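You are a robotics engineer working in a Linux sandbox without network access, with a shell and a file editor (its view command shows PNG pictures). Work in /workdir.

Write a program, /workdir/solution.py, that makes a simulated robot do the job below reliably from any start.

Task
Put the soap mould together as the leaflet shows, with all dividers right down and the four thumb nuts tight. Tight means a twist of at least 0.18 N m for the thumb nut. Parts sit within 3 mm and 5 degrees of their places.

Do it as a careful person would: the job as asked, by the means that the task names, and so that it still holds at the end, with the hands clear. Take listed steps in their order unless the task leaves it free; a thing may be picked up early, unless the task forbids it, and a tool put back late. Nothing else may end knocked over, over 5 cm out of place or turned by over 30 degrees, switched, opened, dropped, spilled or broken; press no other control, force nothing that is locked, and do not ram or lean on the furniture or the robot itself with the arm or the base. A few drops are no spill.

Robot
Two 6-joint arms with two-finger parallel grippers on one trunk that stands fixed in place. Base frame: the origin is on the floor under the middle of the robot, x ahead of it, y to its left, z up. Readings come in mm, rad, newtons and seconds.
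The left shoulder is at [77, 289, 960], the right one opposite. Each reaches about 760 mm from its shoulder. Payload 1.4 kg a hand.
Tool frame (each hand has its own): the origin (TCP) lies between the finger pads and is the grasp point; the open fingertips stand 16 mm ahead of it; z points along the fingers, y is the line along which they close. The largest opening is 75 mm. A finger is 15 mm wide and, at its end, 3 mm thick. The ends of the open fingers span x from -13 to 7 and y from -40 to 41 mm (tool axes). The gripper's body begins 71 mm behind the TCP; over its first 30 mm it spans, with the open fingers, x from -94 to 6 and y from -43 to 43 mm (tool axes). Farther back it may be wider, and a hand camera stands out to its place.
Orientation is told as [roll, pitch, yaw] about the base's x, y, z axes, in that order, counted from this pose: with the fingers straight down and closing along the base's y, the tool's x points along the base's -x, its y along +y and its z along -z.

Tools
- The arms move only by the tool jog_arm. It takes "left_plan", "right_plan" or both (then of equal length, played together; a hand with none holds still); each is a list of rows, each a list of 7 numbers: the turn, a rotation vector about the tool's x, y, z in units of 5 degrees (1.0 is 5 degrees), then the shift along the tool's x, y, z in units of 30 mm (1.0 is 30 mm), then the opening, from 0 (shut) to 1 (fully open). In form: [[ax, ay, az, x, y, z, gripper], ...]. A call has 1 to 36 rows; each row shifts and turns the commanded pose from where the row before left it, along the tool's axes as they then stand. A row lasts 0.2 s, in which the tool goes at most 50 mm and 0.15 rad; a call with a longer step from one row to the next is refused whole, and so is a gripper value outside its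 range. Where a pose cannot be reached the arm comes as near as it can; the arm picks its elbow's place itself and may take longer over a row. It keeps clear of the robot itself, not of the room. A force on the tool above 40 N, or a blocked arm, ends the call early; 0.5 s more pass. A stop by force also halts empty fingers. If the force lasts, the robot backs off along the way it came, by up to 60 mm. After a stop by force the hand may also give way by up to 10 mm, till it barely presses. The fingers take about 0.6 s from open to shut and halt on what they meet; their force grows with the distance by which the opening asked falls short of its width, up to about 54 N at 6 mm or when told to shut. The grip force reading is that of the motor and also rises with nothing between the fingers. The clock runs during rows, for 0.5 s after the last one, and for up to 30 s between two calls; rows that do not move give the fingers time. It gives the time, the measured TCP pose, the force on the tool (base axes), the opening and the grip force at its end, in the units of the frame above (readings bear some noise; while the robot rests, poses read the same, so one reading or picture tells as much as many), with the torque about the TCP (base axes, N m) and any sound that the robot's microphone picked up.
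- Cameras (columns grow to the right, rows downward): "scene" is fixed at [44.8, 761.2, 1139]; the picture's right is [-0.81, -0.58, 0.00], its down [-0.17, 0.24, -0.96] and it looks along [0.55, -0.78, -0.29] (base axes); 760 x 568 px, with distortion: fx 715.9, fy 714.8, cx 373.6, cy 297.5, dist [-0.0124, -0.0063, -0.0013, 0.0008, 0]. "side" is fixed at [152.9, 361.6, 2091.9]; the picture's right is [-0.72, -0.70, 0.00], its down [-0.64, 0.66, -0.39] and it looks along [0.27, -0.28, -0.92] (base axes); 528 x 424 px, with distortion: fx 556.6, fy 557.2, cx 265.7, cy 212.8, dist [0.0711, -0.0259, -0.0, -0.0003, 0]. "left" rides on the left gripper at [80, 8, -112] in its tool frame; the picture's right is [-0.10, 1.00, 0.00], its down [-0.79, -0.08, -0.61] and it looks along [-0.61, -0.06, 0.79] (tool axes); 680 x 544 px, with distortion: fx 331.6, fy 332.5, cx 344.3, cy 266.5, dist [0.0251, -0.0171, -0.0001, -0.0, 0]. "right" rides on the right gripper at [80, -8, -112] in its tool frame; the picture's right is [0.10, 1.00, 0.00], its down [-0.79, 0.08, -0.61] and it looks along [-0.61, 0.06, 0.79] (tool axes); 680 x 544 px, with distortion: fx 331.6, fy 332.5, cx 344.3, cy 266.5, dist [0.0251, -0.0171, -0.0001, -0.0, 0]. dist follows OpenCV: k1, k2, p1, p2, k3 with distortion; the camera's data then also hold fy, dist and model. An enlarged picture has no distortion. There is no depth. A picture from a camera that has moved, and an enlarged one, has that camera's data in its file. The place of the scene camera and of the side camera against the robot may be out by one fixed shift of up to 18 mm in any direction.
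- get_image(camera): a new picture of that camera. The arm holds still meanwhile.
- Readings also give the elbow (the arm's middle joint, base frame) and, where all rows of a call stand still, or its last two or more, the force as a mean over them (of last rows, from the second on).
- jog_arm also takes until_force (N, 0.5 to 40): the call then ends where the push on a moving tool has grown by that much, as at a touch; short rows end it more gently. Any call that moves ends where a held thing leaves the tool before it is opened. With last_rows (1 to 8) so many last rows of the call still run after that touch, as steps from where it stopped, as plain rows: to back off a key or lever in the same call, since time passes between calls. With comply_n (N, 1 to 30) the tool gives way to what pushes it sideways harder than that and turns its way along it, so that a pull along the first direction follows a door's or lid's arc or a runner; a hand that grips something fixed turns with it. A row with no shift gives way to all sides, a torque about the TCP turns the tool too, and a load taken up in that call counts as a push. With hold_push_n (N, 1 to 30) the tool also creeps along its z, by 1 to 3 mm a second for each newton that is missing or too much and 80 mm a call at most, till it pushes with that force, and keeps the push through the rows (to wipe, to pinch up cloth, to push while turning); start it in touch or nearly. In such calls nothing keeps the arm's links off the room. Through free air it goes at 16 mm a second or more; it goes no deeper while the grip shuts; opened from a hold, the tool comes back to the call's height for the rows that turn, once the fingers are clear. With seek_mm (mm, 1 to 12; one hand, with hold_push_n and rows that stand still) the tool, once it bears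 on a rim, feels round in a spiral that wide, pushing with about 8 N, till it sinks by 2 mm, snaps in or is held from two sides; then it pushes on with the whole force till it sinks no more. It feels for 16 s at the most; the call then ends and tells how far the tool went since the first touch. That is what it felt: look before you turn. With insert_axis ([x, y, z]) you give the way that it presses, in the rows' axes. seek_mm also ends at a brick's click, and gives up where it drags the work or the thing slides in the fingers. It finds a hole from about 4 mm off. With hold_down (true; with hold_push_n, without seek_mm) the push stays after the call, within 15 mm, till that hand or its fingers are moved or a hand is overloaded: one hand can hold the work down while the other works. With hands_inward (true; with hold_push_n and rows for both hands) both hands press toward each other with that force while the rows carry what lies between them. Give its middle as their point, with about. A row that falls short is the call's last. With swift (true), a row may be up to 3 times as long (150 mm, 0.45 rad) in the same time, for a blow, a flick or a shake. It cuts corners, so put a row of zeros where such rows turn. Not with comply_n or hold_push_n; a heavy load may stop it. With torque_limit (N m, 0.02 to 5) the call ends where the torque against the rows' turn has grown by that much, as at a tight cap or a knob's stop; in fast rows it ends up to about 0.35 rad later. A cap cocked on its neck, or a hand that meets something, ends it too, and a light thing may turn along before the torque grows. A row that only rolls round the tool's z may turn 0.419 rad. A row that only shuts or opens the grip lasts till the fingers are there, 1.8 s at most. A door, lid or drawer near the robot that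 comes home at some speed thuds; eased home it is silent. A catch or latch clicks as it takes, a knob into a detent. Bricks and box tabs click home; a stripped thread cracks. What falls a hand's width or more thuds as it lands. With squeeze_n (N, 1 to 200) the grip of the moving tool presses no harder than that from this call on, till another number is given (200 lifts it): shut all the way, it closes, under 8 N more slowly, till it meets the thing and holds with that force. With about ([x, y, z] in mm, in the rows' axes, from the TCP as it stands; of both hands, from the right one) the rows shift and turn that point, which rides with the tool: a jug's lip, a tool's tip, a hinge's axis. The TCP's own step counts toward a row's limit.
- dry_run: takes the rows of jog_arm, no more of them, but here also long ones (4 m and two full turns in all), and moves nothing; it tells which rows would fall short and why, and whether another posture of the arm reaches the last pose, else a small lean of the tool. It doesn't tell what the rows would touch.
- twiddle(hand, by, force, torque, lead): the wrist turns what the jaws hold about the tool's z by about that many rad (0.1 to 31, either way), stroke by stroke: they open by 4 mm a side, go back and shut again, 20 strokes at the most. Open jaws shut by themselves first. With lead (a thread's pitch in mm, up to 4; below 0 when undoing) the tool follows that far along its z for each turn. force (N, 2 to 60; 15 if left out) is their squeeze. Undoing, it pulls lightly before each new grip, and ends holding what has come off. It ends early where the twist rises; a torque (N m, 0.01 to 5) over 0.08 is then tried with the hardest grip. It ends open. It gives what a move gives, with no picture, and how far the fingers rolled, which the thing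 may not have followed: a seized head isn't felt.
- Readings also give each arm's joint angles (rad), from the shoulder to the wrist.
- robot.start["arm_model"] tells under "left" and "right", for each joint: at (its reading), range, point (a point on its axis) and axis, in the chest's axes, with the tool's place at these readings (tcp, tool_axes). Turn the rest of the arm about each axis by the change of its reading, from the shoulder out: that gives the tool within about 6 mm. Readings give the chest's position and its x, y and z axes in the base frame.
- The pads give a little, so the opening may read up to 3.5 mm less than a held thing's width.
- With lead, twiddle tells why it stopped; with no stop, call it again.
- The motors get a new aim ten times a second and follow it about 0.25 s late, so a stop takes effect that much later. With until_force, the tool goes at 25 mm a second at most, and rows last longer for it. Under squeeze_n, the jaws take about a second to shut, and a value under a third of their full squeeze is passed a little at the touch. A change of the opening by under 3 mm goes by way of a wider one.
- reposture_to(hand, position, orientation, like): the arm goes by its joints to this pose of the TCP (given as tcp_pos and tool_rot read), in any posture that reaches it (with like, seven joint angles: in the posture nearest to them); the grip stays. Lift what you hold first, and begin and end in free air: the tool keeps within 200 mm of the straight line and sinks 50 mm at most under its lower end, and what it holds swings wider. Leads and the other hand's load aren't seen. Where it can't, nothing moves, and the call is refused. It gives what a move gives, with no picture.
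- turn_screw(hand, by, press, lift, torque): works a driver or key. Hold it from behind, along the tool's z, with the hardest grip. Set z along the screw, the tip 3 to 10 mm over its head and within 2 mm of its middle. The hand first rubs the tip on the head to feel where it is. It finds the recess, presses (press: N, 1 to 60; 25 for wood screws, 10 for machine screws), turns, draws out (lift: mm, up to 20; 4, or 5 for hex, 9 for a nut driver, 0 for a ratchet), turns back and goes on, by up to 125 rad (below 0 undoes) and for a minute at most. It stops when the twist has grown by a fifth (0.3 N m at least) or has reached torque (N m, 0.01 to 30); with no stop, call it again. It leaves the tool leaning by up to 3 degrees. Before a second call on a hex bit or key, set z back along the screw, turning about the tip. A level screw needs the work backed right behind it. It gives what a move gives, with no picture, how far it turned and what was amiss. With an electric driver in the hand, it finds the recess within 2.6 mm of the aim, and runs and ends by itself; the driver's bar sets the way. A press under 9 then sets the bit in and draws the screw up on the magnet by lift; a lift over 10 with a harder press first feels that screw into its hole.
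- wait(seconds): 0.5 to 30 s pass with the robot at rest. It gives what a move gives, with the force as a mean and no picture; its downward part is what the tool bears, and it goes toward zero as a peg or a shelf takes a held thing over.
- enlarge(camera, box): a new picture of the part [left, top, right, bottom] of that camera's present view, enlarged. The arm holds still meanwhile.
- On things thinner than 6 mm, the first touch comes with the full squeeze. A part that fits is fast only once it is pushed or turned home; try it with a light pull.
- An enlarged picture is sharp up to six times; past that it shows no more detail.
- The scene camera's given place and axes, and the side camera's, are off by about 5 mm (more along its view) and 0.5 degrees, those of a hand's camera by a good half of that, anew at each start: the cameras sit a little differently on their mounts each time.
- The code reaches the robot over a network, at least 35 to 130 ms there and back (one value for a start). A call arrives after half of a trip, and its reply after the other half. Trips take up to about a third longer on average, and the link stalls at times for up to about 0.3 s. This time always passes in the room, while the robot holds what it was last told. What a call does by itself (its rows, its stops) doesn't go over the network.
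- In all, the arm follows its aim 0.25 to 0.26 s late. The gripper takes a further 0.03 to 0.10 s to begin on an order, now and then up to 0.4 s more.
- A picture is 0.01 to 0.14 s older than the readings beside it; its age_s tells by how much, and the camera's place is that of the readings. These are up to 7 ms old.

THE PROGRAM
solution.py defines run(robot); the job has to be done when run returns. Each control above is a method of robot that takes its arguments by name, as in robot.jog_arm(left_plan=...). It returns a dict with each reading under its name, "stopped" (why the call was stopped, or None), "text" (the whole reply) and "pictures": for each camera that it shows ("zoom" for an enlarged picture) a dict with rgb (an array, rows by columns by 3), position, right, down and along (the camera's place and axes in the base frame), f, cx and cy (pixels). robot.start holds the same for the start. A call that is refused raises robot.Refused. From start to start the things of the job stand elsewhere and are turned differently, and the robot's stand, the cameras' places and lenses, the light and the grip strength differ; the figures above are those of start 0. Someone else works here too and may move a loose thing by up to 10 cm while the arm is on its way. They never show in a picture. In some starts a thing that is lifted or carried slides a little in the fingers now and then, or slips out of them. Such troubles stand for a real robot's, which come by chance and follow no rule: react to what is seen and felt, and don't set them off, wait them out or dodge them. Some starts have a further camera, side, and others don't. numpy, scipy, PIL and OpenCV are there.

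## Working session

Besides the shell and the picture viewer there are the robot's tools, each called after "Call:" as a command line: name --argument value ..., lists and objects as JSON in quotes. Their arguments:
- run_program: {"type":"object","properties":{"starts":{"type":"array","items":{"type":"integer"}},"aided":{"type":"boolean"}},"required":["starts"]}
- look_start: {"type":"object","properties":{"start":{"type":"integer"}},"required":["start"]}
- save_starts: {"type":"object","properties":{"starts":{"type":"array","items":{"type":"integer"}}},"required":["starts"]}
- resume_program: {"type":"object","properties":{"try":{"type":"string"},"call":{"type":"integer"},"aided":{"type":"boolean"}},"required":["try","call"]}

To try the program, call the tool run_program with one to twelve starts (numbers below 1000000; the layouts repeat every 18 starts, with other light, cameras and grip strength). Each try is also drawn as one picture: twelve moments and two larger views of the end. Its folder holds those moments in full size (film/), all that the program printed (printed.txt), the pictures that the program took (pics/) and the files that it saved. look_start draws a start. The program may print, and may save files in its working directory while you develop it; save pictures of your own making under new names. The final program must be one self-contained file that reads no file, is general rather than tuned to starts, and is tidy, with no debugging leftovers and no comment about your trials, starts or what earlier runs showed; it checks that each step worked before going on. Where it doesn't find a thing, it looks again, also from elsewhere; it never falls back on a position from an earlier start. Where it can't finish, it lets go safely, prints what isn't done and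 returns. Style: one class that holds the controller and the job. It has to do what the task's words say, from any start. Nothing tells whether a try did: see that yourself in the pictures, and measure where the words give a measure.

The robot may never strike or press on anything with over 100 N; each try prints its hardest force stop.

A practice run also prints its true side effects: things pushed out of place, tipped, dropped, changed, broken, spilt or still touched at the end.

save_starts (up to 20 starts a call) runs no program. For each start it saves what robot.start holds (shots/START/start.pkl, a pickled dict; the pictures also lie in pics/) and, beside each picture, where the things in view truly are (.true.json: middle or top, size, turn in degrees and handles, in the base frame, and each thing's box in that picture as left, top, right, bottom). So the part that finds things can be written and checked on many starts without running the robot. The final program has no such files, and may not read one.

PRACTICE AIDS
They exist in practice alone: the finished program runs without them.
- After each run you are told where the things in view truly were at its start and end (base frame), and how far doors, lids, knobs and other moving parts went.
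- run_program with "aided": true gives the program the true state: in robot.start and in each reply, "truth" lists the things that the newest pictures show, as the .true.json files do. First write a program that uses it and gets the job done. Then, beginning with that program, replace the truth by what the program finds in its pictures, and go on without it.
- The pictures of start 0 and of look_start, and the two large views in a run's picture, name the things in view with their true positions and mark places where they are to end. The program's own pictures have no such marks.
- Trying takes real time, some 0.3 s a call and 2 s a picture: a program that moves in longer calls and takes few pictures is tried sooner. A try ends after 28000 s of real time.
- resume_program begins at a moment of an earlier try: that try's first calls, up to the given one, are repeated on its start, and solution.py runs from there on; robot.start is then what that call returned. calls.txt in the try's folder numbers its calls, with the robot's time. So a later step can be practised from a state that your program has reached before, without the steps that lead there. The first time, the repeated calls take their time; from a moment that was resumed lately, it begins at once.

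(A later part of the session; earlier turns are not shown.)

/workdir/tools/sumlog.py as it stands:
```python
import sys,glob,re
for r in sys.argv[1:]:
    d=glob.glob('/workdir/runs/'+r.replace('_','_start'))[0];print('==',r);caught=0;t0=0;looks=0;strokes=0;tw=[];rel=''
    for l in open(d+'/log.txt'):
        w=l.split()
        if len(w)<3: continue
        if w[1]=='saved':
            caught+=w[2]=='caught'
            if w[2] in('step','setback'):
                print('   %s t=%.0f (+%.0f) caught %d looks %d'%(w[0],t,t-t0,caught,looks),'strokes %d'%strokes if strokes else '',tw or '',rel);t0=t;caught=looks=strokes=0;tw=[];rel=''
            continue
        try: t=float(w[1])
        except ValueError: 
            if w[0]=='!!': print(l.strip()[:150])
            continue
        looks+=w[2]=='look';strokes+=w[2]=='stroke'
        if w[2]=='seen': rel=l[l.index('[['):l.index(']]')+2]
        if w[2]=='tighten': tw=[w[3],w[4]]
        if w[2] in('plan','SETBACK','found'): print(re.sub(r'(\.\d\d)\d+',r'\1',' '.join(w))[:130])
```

View /workdir/runs/020_start1/film.png

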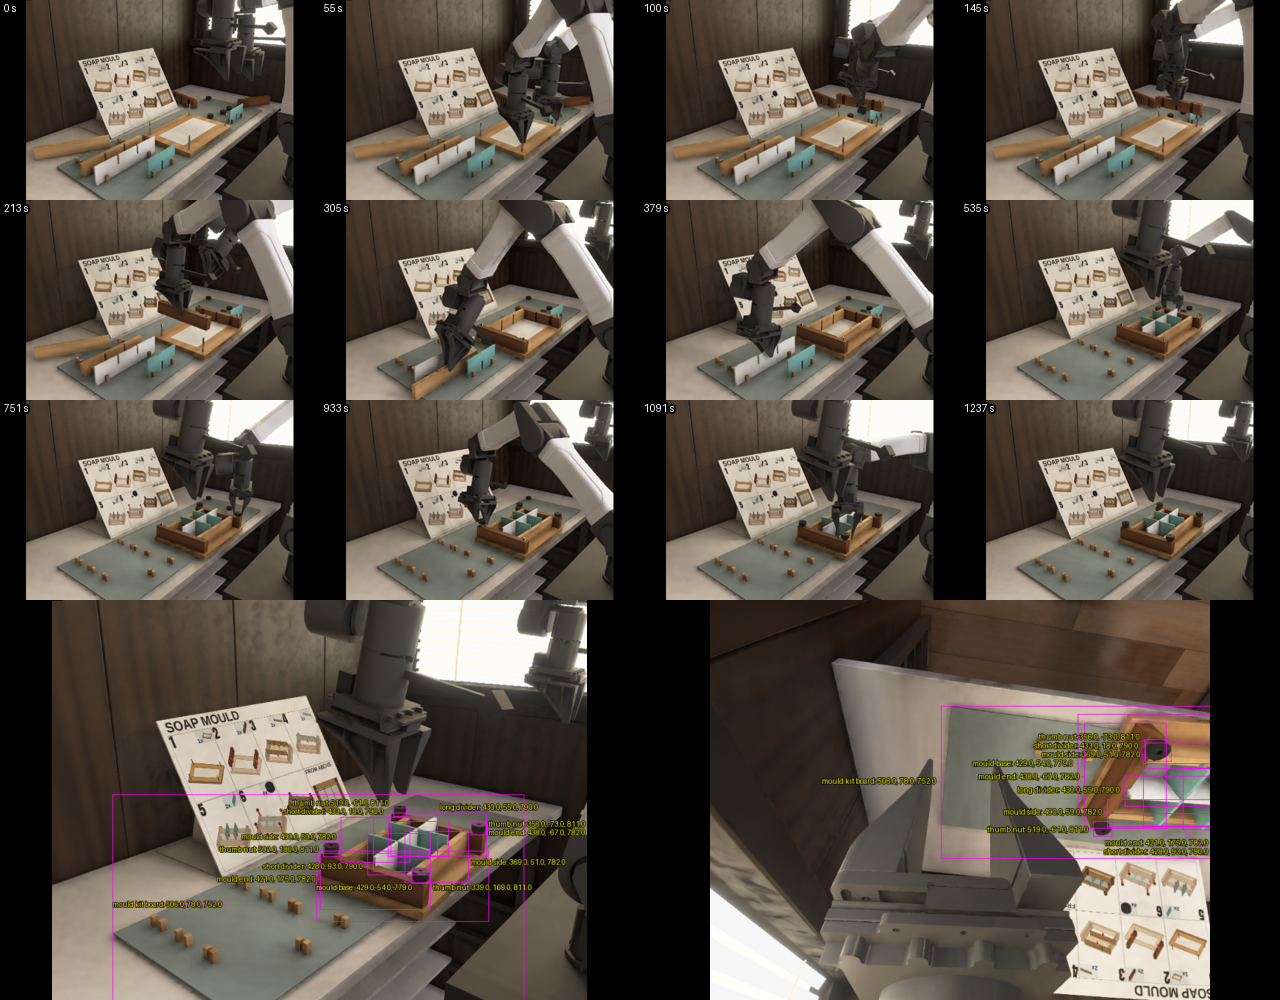

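```bash
cd /workdir && wc -l src/*.py dev/*.py build.py && cat build.py && cat dev/common.py dev/full.py
```

```text
   548 src/10_geometry.py
   151 src/20_state.py
   212 src/30_vision.py
   197 src/40_finding.py
   186 src/50_motion.py
    90 src/60_survey.py
    90 src/70_base.py
   143 src/80_planning.py
   133 src/85_handling.py
   160 src/86_fitting.py
   120 src/87_nuts.py
   139 src/90_job.py
    72 dev/common.py
     6 dev/e1.py
    13 dev/e2.py
     5 dev/e3.py
    34 dev/e4.py
    45 dev/e5.py
    29 dev/e6.py
     7 dev/full.py
     5 build.py
  2385 total
import glob,sys,py_compile
s=''.join(open(f).read() for f in sorted(glob.glob('/workdir/src/*.py')))
open('/workdir/tools/core.py','w').write(s)
if len(sys.argv)>1: s+='\n'+open('/workdir/dev/common.py').read()+'\n'+open(sys.argv[1]).read()
open('/workdir/solution.py','w').write(s);compile(s,'solution.py','exec')
import pickle, os, time, traceback, sys
np.set_printoptions(suppress=True, linewidth=220, precision=2, legacy='1.25')
class Tap:
    """counts calls"""
    def __init__(s, robot, n=0): s.r=robot; s.n=n; s.start=robot.start; s.Refused=robot.Refused; s.log=[]
    def __getattr__(s, k):
        f=getattr(s.r,k)
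        def g(**a):
            r=f(**a); s.n+=1; pickle.dump((s.n,k,a,{x:y for x,y in r.items() if x!='pictures'}),REPLIES);REPLIES.flush(); s.t=r.get('time_s',getattr(s,'t',0))
            if 'leant' in r['text'] or 'sound' in r['text'] or 'heard' in r['text']:
                for l in r['text'].split('\n'):
                    if 'leant' in l or 'sound' in l or 'heard' in l: L('   !!',s.n,l[:200])
            return r
        return g
FOLLOWS=[];REPLIES=open('replies.pkl','wb') if os.path.exists('calls.txt') or 'runs' in os.getcwd() else None
LOG=open('log.txt','w')
def L(*a): print(*a,file=LOG,flush=True)
def overlay(a,v,sc=1):
    im=v.rgb[:,:,::-1].copy();so=a.solids()
    for b in [p for p in a.parts if p.known]:
        s=a.edges_in(v,b,so)
        if s is None: continue
        for p,t,k in zip(s.spots,s.tangents,s.bold): cv2.line(im,tuple(((p-t)*16).astype(int).tolist()),tuple(((p+t)*16).astype(int).tolist()),(0,255,0) if k else(255,0,255),1,cv2.LINE_AA,4)
    return im
class Dev(MouldAssembler):
    def note(self, what, *a):
        n=self.robot.n;t=self.reply['time_s']
        if what=='look':
            arm,v,how=a;cv2.imwrite('o%04d_%s.jpg'%(n,arm.name[0]),overlay(self,v),[1,88])
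            L(n,t,'look',arm.name,' '.join('%s %.2f/%d'%(p.name[:2],*s) for p,s in v.seen.items() if s[1]>12 and (s[0]<.75 or p.parent in self.arms or p is self.base)),*(['SHAKEN']+[x.name for x in how[0]] if how[0] else []),*(['SLID',how[2]] if how[1] else []))
        elif what=='follow':
            arm,path,start,learn=a;last=path[-1]-path[len(path)//2]
            FOLLOWS.append(dict(n=n,side=arm.side,path=np.array(path),start=start,q=arm.q,aim=arm.aim,lag=arm.lag.copy(),learn=learn,hold=arm.holding and arm.holding.name))
            try: d=chain(arm.side,path[-1])[0][:3,3]-chain(arm.side,arm.q)[0][:3,3]
            except: d=0
            L(n,t,'  go',arm.name[0],len(path),np.round((path[-1]-arm.q)*1e3).astype(int),np.round(last*1e3).astype(int),d.round(1))
        else: L(n,t,what,*[getattr(x,'name',x) if isinstance(x,Record) else x for x in a])
    def save(self, tag=''):
        d={k:v for k,v in vars(self).items() if k not in('robot','reply')}
        def enc(x):
            return x
        class P(pickle.Pickler):
            def persistent_id(s,o):
                if o is Record: return 'R'
                for k,sh in SHAPES.items():
                    if o is sh: return 'S'+k
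        with open('state%04d.pkl'%self.robot.n,'wb') as f: P(f).dump(d)
        pickle.dump(FOLLOWS,open('follows.pkl','wb'));L(self.robot.n,'saved',tag)
    @classmethod
    def load(cls, robot, path):
        class U(pickle.Unpickler):
            def persistent_load(s,k): return Record if k=='R' else SHAPES[k[1:]]
        a=cls.__new__(cls);vars(a).update(U(open(path,'rb')).load());a.robot=Tap(robot,int(path[-8:-4]));a.reply=robot.start
        for p in a.kit:
            if p.place is not None: p.place=min(PLACES[p.name],key=lambda q:abs(q-p.place).sum())
        for p in a.parts: vars(p).setdefault('doubted',False)
        vars(a).setdefault('searches',0);vars(a).setdefault('drawings',0)
        if 0: a.intended=min(sum(PLACES.values(),[]),key=lambda q:abs(q-a.intended).sum())
        if 'left_tcp_pos' in robot.start: a.read(robot.start)
        return a
    def show(self):
        for p in self.parts:
            T=self.pose(p);L('  ',p.name,p.known,T[:3,3].round(1),np.degrees(Rotation.from_matrix(T[:3,:3]).as_euler('xyz')).round(1),round(getattr(p,'evidence',0),1),'DONE'*bool(p.done))
def steps(a,until,limit=3):
    bad=0
    while bad<limit and not until(a):
        try:
            if not a.advance(): break
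            a.save('step')
        except Setback as e:
            L('SETBACK',e);print('setback',a.robot.n,e);bad+=1;a.save('setback')
    a.show();print('calls',a.robot.n)
PATIENCE=5
def run(robot):
    a=Dev(Tap(robot))
    try: a.run()
    except Exception:
        L(traceback.format_exc());print(traceback.format_exc()[-900:])
    a.show();print('calls',a.robot.n)
```

```bash
cd /workdir && python3 tools/sumlog.py 020_5 | cut -c1-220 | head -150
```

```text
== 020_5
12 15.5 found short divider 0.94
12 15.5 found short divider 0.92
12 15.5 found long divider 0.79
12 15.5 found side 0.78
12 15.5 found side 0.81
12 15.5 found end 0.83
12 15.5 found end 0.9
12 15.5 found nut 0.96
12 15.5 found nut 0.89
12 15.5 found nut 0.88
12 15.5 found nut 0.9
   12 t=16 (+16) caught 0 looks 6   
   25 t=60 (+44) caught 0 looks 4   
25 60.0 plan end right True 0.2 0.0 [ 0. -0. -7.] 0.0
   31 t=78 (+18) caught 0 looks 1   
   45 t=105 (+27) caught 0 looks 5   [[-0.9, -0.9, 0.1], [-0.9, -1.2, 0.1]]
45 104.7 plan end right True 2.5 -0.31 [0. 0. 7.] -0.62
   51 t=123 (+18) caught 0 looks 1   
   69 t=152 (+29) caught 0 looks 9   [[-0.2, -1.0, 0.8], [-0.2, -1.3, 0.5]]
69 152.2 plan side left True 0.8 0.0 [0. 0. 7.] -0.41
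   75 t=172 (+20) caught 0 looks 1   
   91 t=201 (+28) caught 0 looks 7   [[2.1, -0.9, 0.1], [2.1, -1.6, 0.1]]
91 200.6 plan side left True 2.1 -0.20 [0. 0. 7.] 0.0
101 229.7 SETBACK the side has slipped
   102 t=232 (+31) caught 0 looks 1   
114 249.0 found side 0.88
   114 t=249 (+17) caught 0 looks 8   
114 249.0 plan side left True 2.2 -0.20 [0. 0. 7.] 0.20
123 276.7 SETBACK the side has slipped
   124 t=279 (+30) caught 0 looks 1   
136 301.0 found side 0.86
   136 t=301 (+22) caught 0 looks 8   
136 301.0 plan side left True 2.2 -0.20 [0. 0. 7.] 0.20
146 330.7 SETBACK the arm was stopped: stopped in row 7 (left hand): the held thing left the tool; the commanded pose is now the m
   147 t=333 (+32) caught 0 looks 1   
159 349.8 found side 0.88
   159 t=350 (+17) caught 0 looks 8   
159 349.8 plan side left True 2.2 -0.20 [0. 0. 7.] 0.20
   168 t=376 (+26) caught 0 looks 1   
   185 t=411 (+35) caught 0 looks 7   [[-1.0, -0.6, 0.5], [-1.0, -0.4, 0.4]]
185 410.8 plan long divider left True 0.5 0.0 [ 0. 0. 15.] -0.20
   191 t=428 (+17) caught 0 looks 1   
   205 t=454 (+26) caught 0 looks 5   [[1.5, -0.2, 0.8], [1.5, 0.2, 0.2]]
205 454.3 plan short divider right True 0.8 0.0 [-26. 0. 15.] 0.20
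   211 t=470 (+16) caught 0 looks 1   
   226 t=502 (+33) caught 0 looks 5   [[0.8, -0.6, 0.0], [0.8, -0.7, 0.1]]
226 502.5 plan short divider left True 0.8 0.0 [-26. 0. 15.] 0.20
   233 t=523 (+20) caught 0 looks 1   
   248 t=555 (+32) caught 0 looks 5   [[0.3, -0.4, 0.2], [0.3, -0.6, -0.0]]
248 554.7 plan nut right True 0.8 0.0 [-0.58 0.21 4.8 ] 0.24
   254 t=575 (+20) caught 0 looks 1   
284 630.8 SETBACK the nut does not go in
   285 t=636 (+61) caught 7 looks 14   [[0.5, 1.3, 11.3], [0.5, 1.2, 11.3]]
   382 t=848 (+212) caught 3 looks 12 strokes 12 ['0.11', '0.29'] [[-1.7, 2.7, 7.3], [-1.7, 2.8, 7.4]]
382 847.6 plan nut right True 0.8 0.0 [-0.58 0.21 4.8 ] 0.24
   387 t=859 (+11) caught 0 looks 1   
   438 t=994 (+135) caught 0 looks 5 strokes 11 ['0.11', '0.28'] [[-0.5, 1.1, 7.1], [-0.5, 1.1, 7.1]]
438 994.2 plan nut right True 2.9 0.0 [-3.32 1.21 6.04] 0.72
   443 t=1006 (+12) caught 0 looks 1   
   571 t=1284 (+277) caught 1 looks 10 strokes 33 ['0.12', '0.29'] [[-2.1, 1.0, 6.3], [-2.1, 1.1, 6.4]]
571 1283.8 plan nut right True 0.8 0.0 [-0.58 0.21 4.8 ] 0.24
   576 t=1296 (+13) caught 0 looks 1   
   643 t=1492 (+196) caught 2 looks 9 strokes 16 ['0.11', '0.3'] [[0.8, -0.4, 6.8], [0.8, -0.2, 6.9]]
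```

```bash
cd /workdir && cat src/10_geometry.py
```

```text
"""Puts the soap mould together with two soft arms and their hand cameras.

One Kalman filter holds the errors of both arms and the poses of all parts. Every picture
refines it by fitting the parts' known edges, so that the hands can be placed relative to the
parts far better than their readings allow. Lengths are in mm and angles in rad.
"""
import contextlib
import itertools

import cv2
import numpy as np
from scipy.linalg import block_diag
from scipy.spatial import ConvexHull, KDTree
from scipy.spatial.transform import Rotation

X, Y, Z = np.eye(3)
PIVOT = np.array([450.0, 0.0, 780.0])  # small motions are written as twists about this point


class Record:
    """A plain bundle of named values."""

    def __init__(self, **values):
        vars(self).update(values)


TUNE = Record(sample=1.5, px=0.3, mm=0.2, dilate=1.0, extra=1.0, final=1.6)
# ---------------------------------------------------------------------------- rigid motions

def turn(axis, angle):
    x, y, z = axis
    cross = np.array([[0, -z, y], [z, 0, -x], [-y, x, 0]])
    return np.eye(3) + np.sin(angle) * cross + (1 - np.cos(angle)) * cross @ cross


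def frame(position=(0, 0, 0), rotation=np.eye(3)):
    pose = np.eye(4)
    pose[:3, :3], pose[:3, 3] = rotation, position
    return pose


def inverse(pose):
    return frame(-pose[:3, :3].T @ pose[:3, 3], pose[:3, :3].T)


def carry(pose, points):
    return np.asarray(points) @ pose[:3, :3].T + pose[:3, 3]


def shifted(pose, by):
    return frame(by) @ pose


def stepped(pose, step):
    """The pose after a shift and a turn, both given in its own axes."""
    return pose @ frame(step[:3], Rotation.from_rotvec(step[3:]).as_matrix())


def step_between(start, end):
    change = inverse(start) @ end
    return np.r_[change[:3, 3], Rotation.from_matrix(change[:3, :3]).as_rotvec()]


def twist_of_step(pose):
    """The matrix that turns a small step in the pose's own axes into a twist."""
    rotation = pose[:3, :3]
    lever = np.cross(pose[:3, 3] - PIVOT, rotation.T).T
    return np.block([[rotation, lever], [np.zeros((3, 3)), rotation]])


def unit(vectors):
    return vectors / (np.linalg.norm(vectors, axis=-1, keepdims=True) + 1e-12)


def heading(pose):
    return np.arctan2(pose[1, 0], pose[0, 0])


def wrapped(angle, period=2 * np.pi):
    return (angle + period / 2) % period - period / 2


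# ---------------------------------------------------------------------------- the arms

DOWN = np.diag([-1.0, 1.0, -1.0])  # the tool's axes at roll = pitch = yaw = 0
WRIST_TO_TCP = np.array([44.0, 0.0, 166.3])
UPPER_ARM, FOREARM, WRIST = 264.0, np.array([245.0, 0.0, 60.0]), 74.0
JOINTS = [0, 1, 3, 4, 5, 6]  # the readings that belong to moving joints
LOWEST = np.array([-2.58, -1.535, 0.42, -1.535, 0.035, -2.059])
HIGHEST = np.array([3.0, 2.059, 3.05, 1.535, 3.106, 2.059])
LINK_MASSES = np.array([1.47, 0.98, 0.47, 0.4, 0.9])
STIFFNESS = np.array([80, 80, 80, 10, 10, 10]) * 1000.0  # N mm per rad
LAG = np.array([[5.5, 22, 12, 13, 13, 12], [-5.5, -31, -18, -11, -13, -12]]) / 1000  # forth, back
WOBBLE = np.array([1.0, 1.2, 1.5, 2.0, 2.0, 2.0]) / 1000
STEP = np.array([0.9, 0.6, 0.6, 1.0, 1.5, 2.0]) / 1000  # smaller moves aren't worth making
LEVERS = np.array([420, 420, 330, 260, 240, 240])  # about how far each joint moves hand and load
OPENING = 75.0

# How the joints may leave the straight way after its start and before its end: raised, or at random.
DETOURS = np.vstack([np.array(sorted(itertools.product((0, 0.1, 0.2, 0.35), repeat=2), key=sum))[..., None]
                     * [0, -1, 0, 1, 0, 0],
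                     np.random.default_rng(0).random((120, 2, 3)) @ [[0, -0.6, 0, 0.6, 0, 0], [0, -0.7, 0.7, 0, 0, 0],
                                                                     [-0.4, 0, 0, 0, 0, -0.4]]])


def tool_pose(position, roll_pitch_yaw):
    return frame(position, Rotation.from_euler('xyz', roll_pitch_yaw).as_matrix() @ DOWN)


def chain(side, q):
    """The tool's pose and each joint's point and axis; side is 1 on the left, -1 on the right."""
    swing = turn(Z, -side * q[0])
    pitched = swing @ turn(Y, q[1] + q[2] + q[3] - np.pi)
    rolled = pitched @ turn(X, side * (q[4] - np.pi / 2))
    root = np.array([60.0, 300.0 * side, 960.0])
    shoulder = root + 20 * swing[:, 0]
    elbow = shoulder + swing @ turn(Y, q[1]) @ (UPPER_ARM * Z)
    wrist = elbow + swing @ turn(Y, q[1] + q[2] - np.pi / 2) @ FOREARM
    hand = wrist - WRIST * pitched[:, 2]
    rotation = rolled @ turn(Z, side * q[5]) @ DOWN
    points = np.array([root, shoulder, elbow, wrist, hand, hand])
    axes = np.array([-side * Z, *[swing[:, 1]] * 3, side * pitched[:, 0], side * rolled[:, 2]])
    return frame(hand + rotation @ WRIST_TO_TCP, rotation), points, axes


def joints_for(side, pose):
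    """The joint angles for a pose or an array of poses; NaN where the arm is too short."""
    hand = pose[..., :3, 3] - pose[..., :3, :3] @ WRIST_TO_TCP - [60, 300 * side, 960]
    x, y, z = np.moveaxis(hand, -1, 0)
    east, north, up = np.moveaxis(pose[..., :3, :3] @ DOWN, (-2, -1), (0, 1))
    swing = np.arctan2(y, x)
    ahead, across = (np.cos(swing) * a + np.sin(swing) * b for a, b in ((east, north), (north, -east)))
    pitch, roll = np.arctan2(ahead[2], up[2]), np.arcsin(np.clip(-across[2], -1, 1))
    out, height = np.hypot(x, y) - 20 + WRIST * np.sin(pitch), z + WRIST * np.cos(pitch)
    span, forearm = np.hypot(out, height), np.linalg.norm(FOREARM)
    span = np.where((150 < span) & (span < UPPER_ARM + forearm), span, np.nan)
    bend = np.arccos((span ** 2 - UPPER_ARM ** 2 - forearm ** 2) / (2 * UPPER_ARM * forearm))
    shoulder = np.arctan2(out, height) - np.arctan2(forearm * np.sin(bend),
                                                    UPPER_ARM + forearm * np.cos(bend))
    elbow = bend + np.arctan2(FOREARM[2], FOREARM[0])
    return np.stack([-side * swing, shoulder, elbow, pitch + np.pi - shoulder - elbow,
                     side * roll + np.pi / 2, side * np.arctan2(across[0], across[1])], -1)


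def jacobian(points, axes, about):
    return np.vstack([np.cross(axes, about - points).T, axes.T])


def gravity_torques(pose, points, axes):
    centres = np.vstack([(points[1:4] + points[2:5]) / 2, points[4], carry(pose, [-44, 0, -100])])
    weights = -9.81e-3 * LINK_MASSES[:, None] * Z
    return np.array([0.0] + [axes[j] @ np.cross(centres[j - 1:] - points[j], weights[j - 1:]).sum(0)
                             for j in range(1, 6)])


def friction_scale(side, q):
    """The shoulder's friction grows with the weight that it bears."""
    return np.r_[1, (gravity_torques(*chain(side, q))[1] + 2) / 12.2, np.ones(4)]


def corners(low, high):
    return np.array(list(itertools.product(*zip(low, high))), float)


def finger_piece(*levels):
    return np.array([(x, y, z) for z, back, thickness in levels
                     for x in (back, 7) for y in (0, thickness)], float)


# Convex pieces in the tool's axes; a finger's y counts outward from its pad.
FINGER = [finger_piece((16, -8, 3), (0, -17, 5)), finger_piece((0, -17, 5), (-30, -46, 16)),
          finger_piece((-30, -46, 16), (-58, -94, 24), (-71, -94, 24))]
PALM = corners((-94, -48, -101), (7, 48, -66))
MOTOR = corners((-80, -32, -250), (-10, 32, -101))
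CAMERA = corners((64, -26, -150), (116, 26, -106))
FINGER_PLANES, BODY_PLANES = ([np.unique(ConvexHull(piece).equations.round(6), axis=0) for piece in group]
                              for group in (FINGER, (PALM, MOTOR, CAMERA)))


def distance(points, pieces):
    """About how far the nearest of the points is from convex pieces given by their planes."""
    return min((points @ planes[:, :3].T + planes[:, 3]).max(1).min(initial=999) for planes in pieces)


def box_distance(points, boxes):
    return np.maximum(boxes[:, :1] - points, points - boxes[:, 1:]).max(2).min(initial=999)


def between(start, end, share):
    """The pose that lies this share of the straight way from start to end."""
    return stepped(start, share * step_between(start, end))


def eased(count):
    """Shares of a way that begin and end gently."""
    return (1 - np.cos(np.linspace(0, np.pi, int(np.ceil(count)) + 2)[1:])) / 2


# ---------------------------------------------------------------------------- the kit

TABLE, BOARD, PLATE = 740.0, 746.0, 15.5  # heights of table and board, thickness of the base
STUDS = np.array([(121, 82), (-121, 82), (-121, -82), (121, -82)], float)
STUD_TOP, WALL_TOP, DIVIDER_TOP = 49.5, 40.0, 56.0  # above the base
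PEGS = [(along + a * spacing, across + b * (thickness / 2 + 5.5))
        for along, across, spacing, thickness in [(-295, -20, 82, 5), (-295, 40, 82, 12),
                                                  (-295, 100, 82, 12), (-240, -100, 42.5, 5),
                                                  (240, -100, 42.5, 5)]
        for a in (-1, 1) for b in (-1, 1)]
WEIGHTS = {'end': 1.0, 'side': 0.55, 'long divider': 0.6, 'short divider': 0.3, 'nut': 0.15}  # N

# In the board's axes (x to the right, y away from the robot): the leaflet's easel and the wall.
LEAFLET = np.array([(x, 155 + 0.72 * z, z) for x in range(-235, 226, 10) for z in range(0, 271, 10)])
WALL = 570.0

# Mean and spread of (log brightness, log red/green, log blue/green) against the board's colour.
COLOURS = {
    'board': ((-0.08, 0, 0), (0.24, 0.028, 0.035)),
    'table': ((0.3, 0.08, -0.01), (0.22, 0.025, 0.03)),
    'white': ((0.45, 0.04, 0.05), (0.24, 0.03, 0.04)),
    'pine': ((-0.1, 0.28, -0.31), (0.32, 0.05, 0.08)),
    'brown': ((-0.7, 0.41, -0.33), (0.28, 0.07, 0.11)),
    'teal': ((0.05, -0.26, 0.05), (0.28, 0.07, 0.04)),
    'black': ((-1.05, 0.13, -0.07), (0.35, 0.05, 0.06)),
    'brass': ((-0.4, 0.22, -0.75), (0.35, 0.08, 0.2)),
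    'steel': ((-0.15, 0.18, -0.15), (0.4, 0.06, 0.09))}
CLASSES = list(COLOURS)


def prism_edges(outline, low, high, bevel, axes=np.eye(3)):
    """Edges as (start, end, one face's normal, the other's, bevel) of an extruded outline."""
    outline = np.c_[outline, np.zeros(len(outline))]
    normals = unit(np.cross(np.roll(outline, -1, 0) - outline, Z))
    edges = []
    for i, (start, end) in enumerate(zip(outline, np.roll(outline, -1, 0))):
        edges.append((start + high * Z, end + high * Z, normals[i], Z))
        edges.append((start + low * Z, end + low * Z, normals[i], -Z))
        if np.cross(normals[i - 1], normals[i])[2] > 0:
            edges.append((start + low * Z, start + high * Z, normals[i - 1], normals[i]))
    return [(*(axes @ vector for vector in edge), bevel) for edge in edges]


def mark_edges(outline, height, way=1):
    """The edges of a patch (or, running clockwise, of a hole) in a face that looks up or down."""
    outline = np.c_[outline, np.full(len(outline), height)]
    return [(start, end, way * Z, way * Z, 0) for start, end in zip(outline, np.roll(outline, -1, 0))]


def rod_edges(radius, centre, low, high):
    return prism_edges(circle(radius, centre, 12), low, high, 0)[2::3]


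def circle(radius, centre=(0, 0), count=16):
    angles = np.arange(count) * 2 * np.pi / count
    return centre + radius * (1 + 3.3 / count ** 2) * np.c_[np.cos(angles), np.sin(angles)]


def oblong(length, width, notches=()):
    """The outline of a rectangle with notches (place, width, depth) in its +y side."""
    a, b = length / 2, width / 2
    outline = [(-a, -b), (a, -b), (a, b)]
    for x, gap, depth in sorted(notches, reverse=True):
        outline += [(x + gap / 2, b), (x + gap / 2, b - depth), (x - gap / 2, b - depth),
                    (x - gap / 2, b)]
    return np.array(outline + [(-a, b)])


def box_skin(low, high, spacing):
    """Points all over the surface of a box."""
    steps = [np.linspace(a, b, int(np.ceil((b - a) / spacing)) + 1) for a, b in zip(low, high)]
    grid = np.stack(np.meshgrid(*steps), -1).reshape(-1, 3)
    return grid[((grid == low) | (grid == high)).any(1)]


def make_shape(painted, boxes, bounds):
    """A part's model: samples along its coloured edges, boxes that fill it and a box around it."""
    rows = []
    for colour, edges in painted:
        for start, end, first, second, bevel in edges:
            length = np.linalg.norm(end - start)
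            count = int(np.clip(round(length / 3), 1, 70))
            spread = ((np.arange(count) + 0.5) / count - 0.5) * max(0.3, 1 - 2 / length)
            centres = (start + end) / 2 + spread[:, None] * (end - start)
            centres -= bevel * (first + second) / (1 + first @ second)
            same = np.r_[unit(end - start), first, second, bevel, CLASSES.index(colour), len(rows)]
            rows.append(np.c_[centres, np.tile(same, (count, 1))])
    rows, bounds = np.vstack(rows), np.array(bounds, float)
    facing = (rows[:, 6:9] * rows[:, 9:12]).sum(1)
    return Record(colour=painted[0][0], centres=rows[:, :3], along=rows[:, 3:6], first=rows[:, 6:9],
                  second=rows[:, 9:12], bevel=rows[:, 12], colours=rows[:, 13].astype(int),
                  segments=rows[:, 14], mark=facing > 0.999, sharp=facing < 0.5, boxes=np.array(boxes, float),
                  bounds=bounds, size=bounds[1] - bounds[0], corners=corners(*bounds),
                  skin=box_skin(*bounds, 5))


def bar_shape(colour, length, width, depth, notches, bevel, axes=np.eye(3), holes=()):
    a, b, c = length / 2, width / 2, depth / 2
    cuts = [-a] + [x + way * gap / 2 for x, gap, _ in sorted(notches) for way in (-1, 1)] + [a]
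    boxes = [((-a, -b, -c), (a, b - notches[0][2], c))]
    boxes += [((start, -b, -c), (end, b, c)) for start, end in zip(cuts[::2], cuts[1::2])]
    turned = np.sort(np.array([((-a, -b, -c), (a, b, c)), *boxes]) @ axes.T, 1)
    edges = prism_edges(oblong(length, width, notches), -c, c, bevel, axes)
    for x, way in itertools.product(holes, (1, -1)):
        edges += mark_edges(circle(3.8, (x, 0), 8)[::-1], way * c, way)
    return make_shape([(colour, edges)], turned[1:], turned[0])


def kit_shapes():
    """Bars have x along them, z upward and their grooves in the +y face."""
    plate, board = ((-140, -100, -PLATE), (140, 100, 0)), ((-430, -140, -6), (430, 140, 0))
    studs = [((x - 2.2, y - 2.2, 0), (x + 2.2, y + 2.2, STUD_TOP)) for x, y in STUDS]
    rods = [edge for stud in STUDS for size in ((3, 3, 37), (2.85, 40, 48.5))
            for edge in rod_edges(size[0], stud, *size[1:])]
    pegs = [((x - 6, y - 5, 0), (x + 6, y + 5, 18)) for x, y in PEGS]
    knob = [((-a, -b, -3.7), (a, b, 8.5)) for a, b in ((11.8, 4.5), (8.9, 8.9), (4.5, 11.8))]
    shapes = {
        'board': make_shape([('board', prism_edges(oblong(860, 280), -6, 0, 1))], [board, *pegs], board),
        'base': make_shape([('pine', prism_edges(oblong(280, 200), -PLATE, 0, 1.3)),
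                            ('white', mark_edges(oblong(218, 107.2), 0.5)), ('steel', rods)],
                           [plate, *studs], plate),
        'end': bar_shape('brown', 190, 22, 40, [(-60.6, 13.1, 6), (0, 6, 6), (60.6, 13.1, 6)], 0.6,
                         holes=(-82, 82)),
        'side': bar_shape('pine', 231, 12, 40, [(-37.5, 6, 5), (37.5, 6, 5)], 0.5),
        'long divider': bar_shape('white', 231, 56, 5, [(-37.5, 6, 28), (37.5, 6, 28)], 0.4,
                                  turn(X, np.pi / 2)),
        'short divider': bar_shape('teal', 118, 56, 5, [(0, 6.1, 29)], 0.4, turn(X, -np.pi / 2)),
        'nut': make_shape([('black', prism_edges(circle(12.75, count=20), -3.7, 8.5, 0)
                            + mark_edges(circle(3.15, count=8)[::-1], 8.5)),
                           ('brass', prism_edges(circle(8), -8.5, -3.7, 0))],
                          [*knob, ((-6, -6, -8.5), (6, 6, 0))], ((-13, -13, -8.5), (13, 13, 8.5)))}
    for name in ('board', 'base'):
        shapes[name].skin = np.vstack([box_skin(*box, 6) for box in shapes[name].boxes[1:]])
    nut = shapes['nut']
    nut.corners = np.vstack([np.c_[circle(radius, count=10), np.full(10, height)]
                             for radius, height in ((12.5, 8.5), (12.5, -3.7), (7.8, -8.5))])
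    nut.skin = np.vstack([nut.corners, 8.5 * Z])
    for name, shape in shapes.items():  # the edges by which a part differs from itself turned over
        shape.flip = frame(4.8 * Z * (name == 'nut'), turn(X, np.pi))
        shape.detail = KDTree(shape.centres).query(carry(shape.flip, shape.centres))[0] > 2.2
    return shapes


SHAPES = kit_shapes()

# The leaflet's order, with each part's places on the base.
PLACES = {
    'end': [frame((121 * way, 0, 20), turn(Z, way * np.pi / 2)) for way in (1, -1)],
    'side': [frame((0, -60.4, 20)), frame((0, 60.4, 20), turn(Z, np.pi))],
    'long divider': [frame((0, 0, 28))],
    'short divider': [frame((37.5 * way, 0, 28), turn(Z, np.pi / 2)) for way in (1, -1)],
    'nut': [frame((x, y, WALL_TOP + 8.5)) for x, y in STUDS]}
GUIDES = {'side': 'end', 'long divider': 'end', 'short divider': 'side'}


def stage(gate, lifts, along=0.0, matters=(0, 0, 0)):
    """A step of a part's way in.

    It names the height of an edge on which the part may catch, how high each of its two feet is to
    be over that edge, a shift along the part, and which errors (see BIASES) would make it catch.
    """
    return Record(gate=gate, lifts=np.add(gate, lifts), along=along, matters=np.array(matters))


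# Long bars go in one foot first; between grooves, that foot then makes room for the other.
BETWEEN_ENDS = [stage(WALL_TOP, (9, 18), -1.3), stage(WALL_TOP, (-6, 3), -1.3, (0, 1, 0)),
                stage(WALL_TOP, (-14, -6), 1.3, (0, 0, 1))]
STAGES = {
    'end': [stage(STUD_TOP, (9, 18)), stage(STUD_TOP, (-6, 3), 0, (1, 1, 0)),
            stage(STUD_TOP, (-14, -6), 0, (0.5, 0, 1))],
    'side': BETWEEN_ENDS, 'long divider': BETWEEN_ENDS,
    'short divider': [stage(DIVIDER_TOP, (9, 9)), stage(DIVIDER_TOP, (-7, -7), 0, (1, 0, 0)),
                      stage(WALL_TOP, (-7, -7), 0, (0, 0.7, 0.7)), stage(28, (-7, -7), 0, (0, 0.7, 0.7))],
    'nut': [stage(STUD_TOP - WALL_TOP, (9, 9)), stage(STUD_TOP - WALL_TOP, (-7, -7), 0, (1, 0.7, 0.7))]}
SLIDES = [(5, 0, 0), (-5, 0, 0), (0, 5, 0), (0, -5, 0), (0, 0, 0.1), (0, 0, -0.1)]  # in the fingers
NUT_OPENING, TIGHT = 37.0, 0.29  # mm; N m, well over the least twist that counts as tight
# Errors that the pictures may have about a bar: along it, and across it at either foot.
BIASES = np.random.default_rng(0).standard_t(5, (1500, 3)) @ [[0.8, 0, 0], [0, 0.8, 0.8], [0, 0.4, -0.4]]
PATIENCE = 25  # setbacks
SEARCH_ORDER = ['short divider', 'long divider', 'side', 'end', 'nut']

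SYMMETRIES = {kind: [frame(rotation=turn(axis, 2 * np.pi * k / count)) for k in range(count)]
              for kind, axis, count in [('end', Y, 2), ('side', Y, 2), ('long divider', Z, 2),
                                        ('short divider', Z, 2), ('nut', Z, 18)]}

# Joint readings, alike for both arms, from which the hands look over the table.
OUTLOOKS = [joints_for(1, tool_pose(position, np.radians(angles))) for position, angles in [
    ((330, 130, 1040), (0, -15, -15)), ((370, 110, 970), (-15, -12, 25)),
    ((420, 370, 1020), (0, -20, 10)), ((290, 360, 1000), (0, 5, 35)),
    ((380, 190, 960), (0, -5, -60)), ((400, 250, 990), (-12, -12, 50))]]
SEARCHES = [(0, 1, 2, 3), (4, 5, 2, 0)]
MEETINGS = np.array([tool_pose(position, np.radians(angles)) for position in itertools.product(
    (330, 400), (-70, 0, 70), (930,)) for angles in itertools.product(
    range(-80, 81, 20), range(-80, 81, 20), range(-100, 101, 25))])  # where a hand offers a part
PARKED = joints_for(1, tool_pose((300, 330, 1000), np.radians((0, -10, 0))))


def hand_gap(points, width):
    """The gap between points, given in the tool's axes, and a hand that is open this wide."""
    near = points[np.all((points > (-150, -110, -290)) & (points < (160, 110, 60)), 1)]
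    low = near[near[:, 2] > -110]
    return min(distance(near, BODY_PLANES),
               distance(np.c_[low[:, 0], abs(low[:, 1]) - width / 2, low[:, 2]], FINGER_PLANES))


def hand_skin(width):
    """Points all over a hand that is open this wide."""
    finger = np.vstack([np.linspace(a, b, 5) for piece in FINGER for a, b in itertools.combinations(piece, 2)])
    finger = np.unique((finger / 2).round() * 2, axis=0) + width / 2 * Y
    return np.vstack([finger, finger * [1, -1, 1], *[box_skin(box[0], box[-1], 20) for box in (PALM, MOTOR, CAMERA)]])


def nut_holds():
    for about, lean in itertools.product(SYMMETRIES['nut'], np.radians(np.arange(-180, 180, 15))):
        room = (7.5 if np.cos(lean) > 0 else 4.5) - 8 * abs(np.sin(lean))  # under the fingertips
        beyond = np.clip(room / max(abs(np.cos(lean)), 0.1), 3, 6.5)
        pad = about @ frame(2.5 * Z, turn(Y, lean) @ DOWN) @ frame((beyond - 8) * Z)
        yield pad, 25, 2 * min(abs(lean + 0.26), abs(abs(lean) - np.pi) + 0.5)


def bar_holds(kind):
    shape = SHAPES[kind]
    places = {'end': (0, 18, 36, 80), 'side': (0, 18, 56, 76, 98), 'long divider': (0, 18, 58, 80),
              'short divider': (0, 26, 34)}[kind]
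    for quarter, along, half, lean, depth in itertools.product(
            range(4), sorted({way * x for x in places for way in (1, -1)}), (0, 1),
            np.radians(np.arange(-48, 49, 12)), (13, 7, 2, -4)):
        width, height = shape.size[[1 + quarter % 2, 2 - quarter % 2]]
        if min(0, height - 15) <= depth < height - 8:
            pad = frame(rotation=turn(X, quarter * np.pi / 2)) @ frame(
                (along, 0, height / 2 - depth), turn(Y, lean) @ turn(Z, half * np.pi) @ DOWN)
            if distance(carry(inverse(pad), shape.skin[::7]) + 8 * Z, BODY_PLANES) > 6:
                yield pad, width, abs(along) / 50 + 1.5 * abs(lean) + (13 - depth) ** 2 / 80


def holds_of(kind):
    """The ways to hold a part, as the tool's poses in the part's axes.

    Where the arm is too short for a bar, the hand comes at it rolled about the bar's length.
    """
    pads, widths, costs = map(np.array, zip(*(nut_holds() if kind == 'nut' else bar_holds(kind))))
    rolls = np.radians(np.arange(-42, 43, 6) if kind != 'nut' else [0])
    rolled = np.repeat(pads[:, None], len(rolls), 1)
    rolled[..., :3, :3] = np.array([turn(X, roll) for roll in rolls]) @ rolled[..., :3, :3]
    return Record(tools=pads @ frame(-8 * Z), rolled=rolled @ frame(-8 * Z), rolls=rolls,
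                  widths=widths, costs=costs)


HOLDS = {kind: holds_of(kind) for kind in PLACES}
REGRIP = 2.0  # the cost of putting a part down on its way, against that of awkward holds


def resting(kind, x, y, floor, angle=0.0, lying=0):
    """The poses in which a part may rest on a level face, the likeliest first."""
    if kind == 'nut':
        turns = [np.eye(3), turn(X, np.pi)]
        turns += [turn(Z, k * np.pi / 4) @ turn(X, tilt) for tilt in (0.76, np.pi / 2) for k in range(8)]
    else:
        turns = [turn(Z, angle) @ turn(X, (lying + half) * np.pi / 2) for half in (0, 2)]
    return [frame((x, y, floor - (SHAPES[kind].corners @ each[2]).min()), each) for each in turns]


def cheapest(costs, count):
    """The indices of the lowest finite costs in an array."""
    order = np.argsort(costs, axis=None)[:count]
    order = order[np.isfinite(costs.flat[order])]
    return order if costs.ndim == 1 else zip(*np.unravel_index(order, costs.shape))


# ---------------------------------------------------------------------------- pictures

CELL, PLAN_CORNER, PLAN_CELLS = 2.5, np.array([200.0, -640.0]), (272, 512)  # the table from above


def colour_features(rgb):
    logs = np.log(np.asarray(rgb, np.float32) + 4)
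    return np.stack([logs.mean(-1), logs[..., 0] - logs[..., 1], logs[..., 2] - logs[..., 1]], -1)


def likeness(features, classes, shade=1.0):
    """How well colour features suit the given classes, from 0 to 1; shade excuses darkness."""
    means, spreads = np.array(list(COLOURS.values()), np.float32).transpose(1, 0, 2)
    misses = (features - means[classes]) / spreads[classes]
    misses[misses[..., 0] < 0] /= np.float32([shade, shade ** 0.5, shade ** 0.5])
    return np.exp(-0.2 * np.square(misses).sum(-1))


def pixels(view, camera_points):
    depth = np.maximum(camera_points[..., 2:], 1)
    return camera_points[..., :2] / depth * view.focal + view.centre


def sample(image, places, border=cv2.BORDER_REPLICATE):
    """The image's values at a 2-D array of pixel places."""
    return cv2.remap(image, places.astype(np.float32), None, cv2.INTER_LINEAR, borderMode=border)


def contour(shape, eye):
    """A shape's edge points as seen from eye, their outward normals and which of them show."""
    sight = unit(eye - shape.centres)
    first, second = (sight * shape.first).sum(1), (sight * shape.second).sum(1)
    middle, outward = unit(shape.first + shape.second), unit(np.cross(shape.along, sight))
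    outward *= np.where((outward * middle).sum(1) < 0, -1, 1)[:, None]
    outward[shape.mark] = np.cross(shape.along[shape.mark], Z)
    outline = (first > 0) != (second > 0)
    crease = (first > 0.12) & (second > 0.12) & (shape.mark | shape.sharp)
    points = shape.centres + shape.bevel[:, None] * np.where(outline[:, None], outward, middle)
    return points, outward, outline, crease


def hidden(points, eye, solids):
    """Which of the points lie behind one of the solids, each given as (pose, boxes)."""
    behind = np.zeros(len(points), bool)
    for pose, boxes in solids:
        back = inverse(pose)
        local = carry(back, points).astype(np.float32)
        slowness = 1 / (unit(carry(back, eye) - local) + 1e-7).astype(np.float32)
        near = (boxes[:, :1].astype(np.float32) + 0.3 - local) * slowness
        far = (boxes[:, 1:].astype(np.float32) - 0.3 - local) * slowness
        enter, leave = np.minimum(near, far).max(2), np.maximum(near, far).min(2)
        behind |= ((enter < leave) & (leave > 0.5)).any(0)
    return behind



def footprint(length, width, angle, radius):
    """A rectangle's share of each cell of a square patch of the plan."""
    x, y = np.mgrid[-radius:radius + 1, -radius:radius + 1] * CELL
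    along, across = x * np.cos(angle) + y * np.sin(angle), y * np.cos(angle) - x * np.sin(angle)
    inside = np.minimum(length / 2 - abs(along), width / 2 - abs(across))
    return np.clip(inside / CELL + 0.5, 0, 1).astype(np.float32)


def correlate(plan, weights):
    return cv2.filter2D(plan, -1, weights / weights.sum(), borderType=cv2.BORDER_CONSTANT)


def peaks(scores, angles, count, apart):
    """The best (score, x, y, angle) of a stack of plans, no two of them close together."""
    best, which, found = scores.max(0), scores.argmax(0), []
    for _ in range(count):
        cell = np.unravel_index(best.argmax(), best.shape)
        angle = angles[which[cell]]
        found.append((best[cell], *(PLAN_CORNER + CELL * np.array(cell)), angle))
        near = cv2.boxPoints((tuple(map(float, cell[::-1])), (apart[1] / CELL, apart[0] / CELL),
                              -np.degrees(angle)))
        cv2.fillConvexPoly(best, near.round().astype(np.int32), -1)
    return found
```

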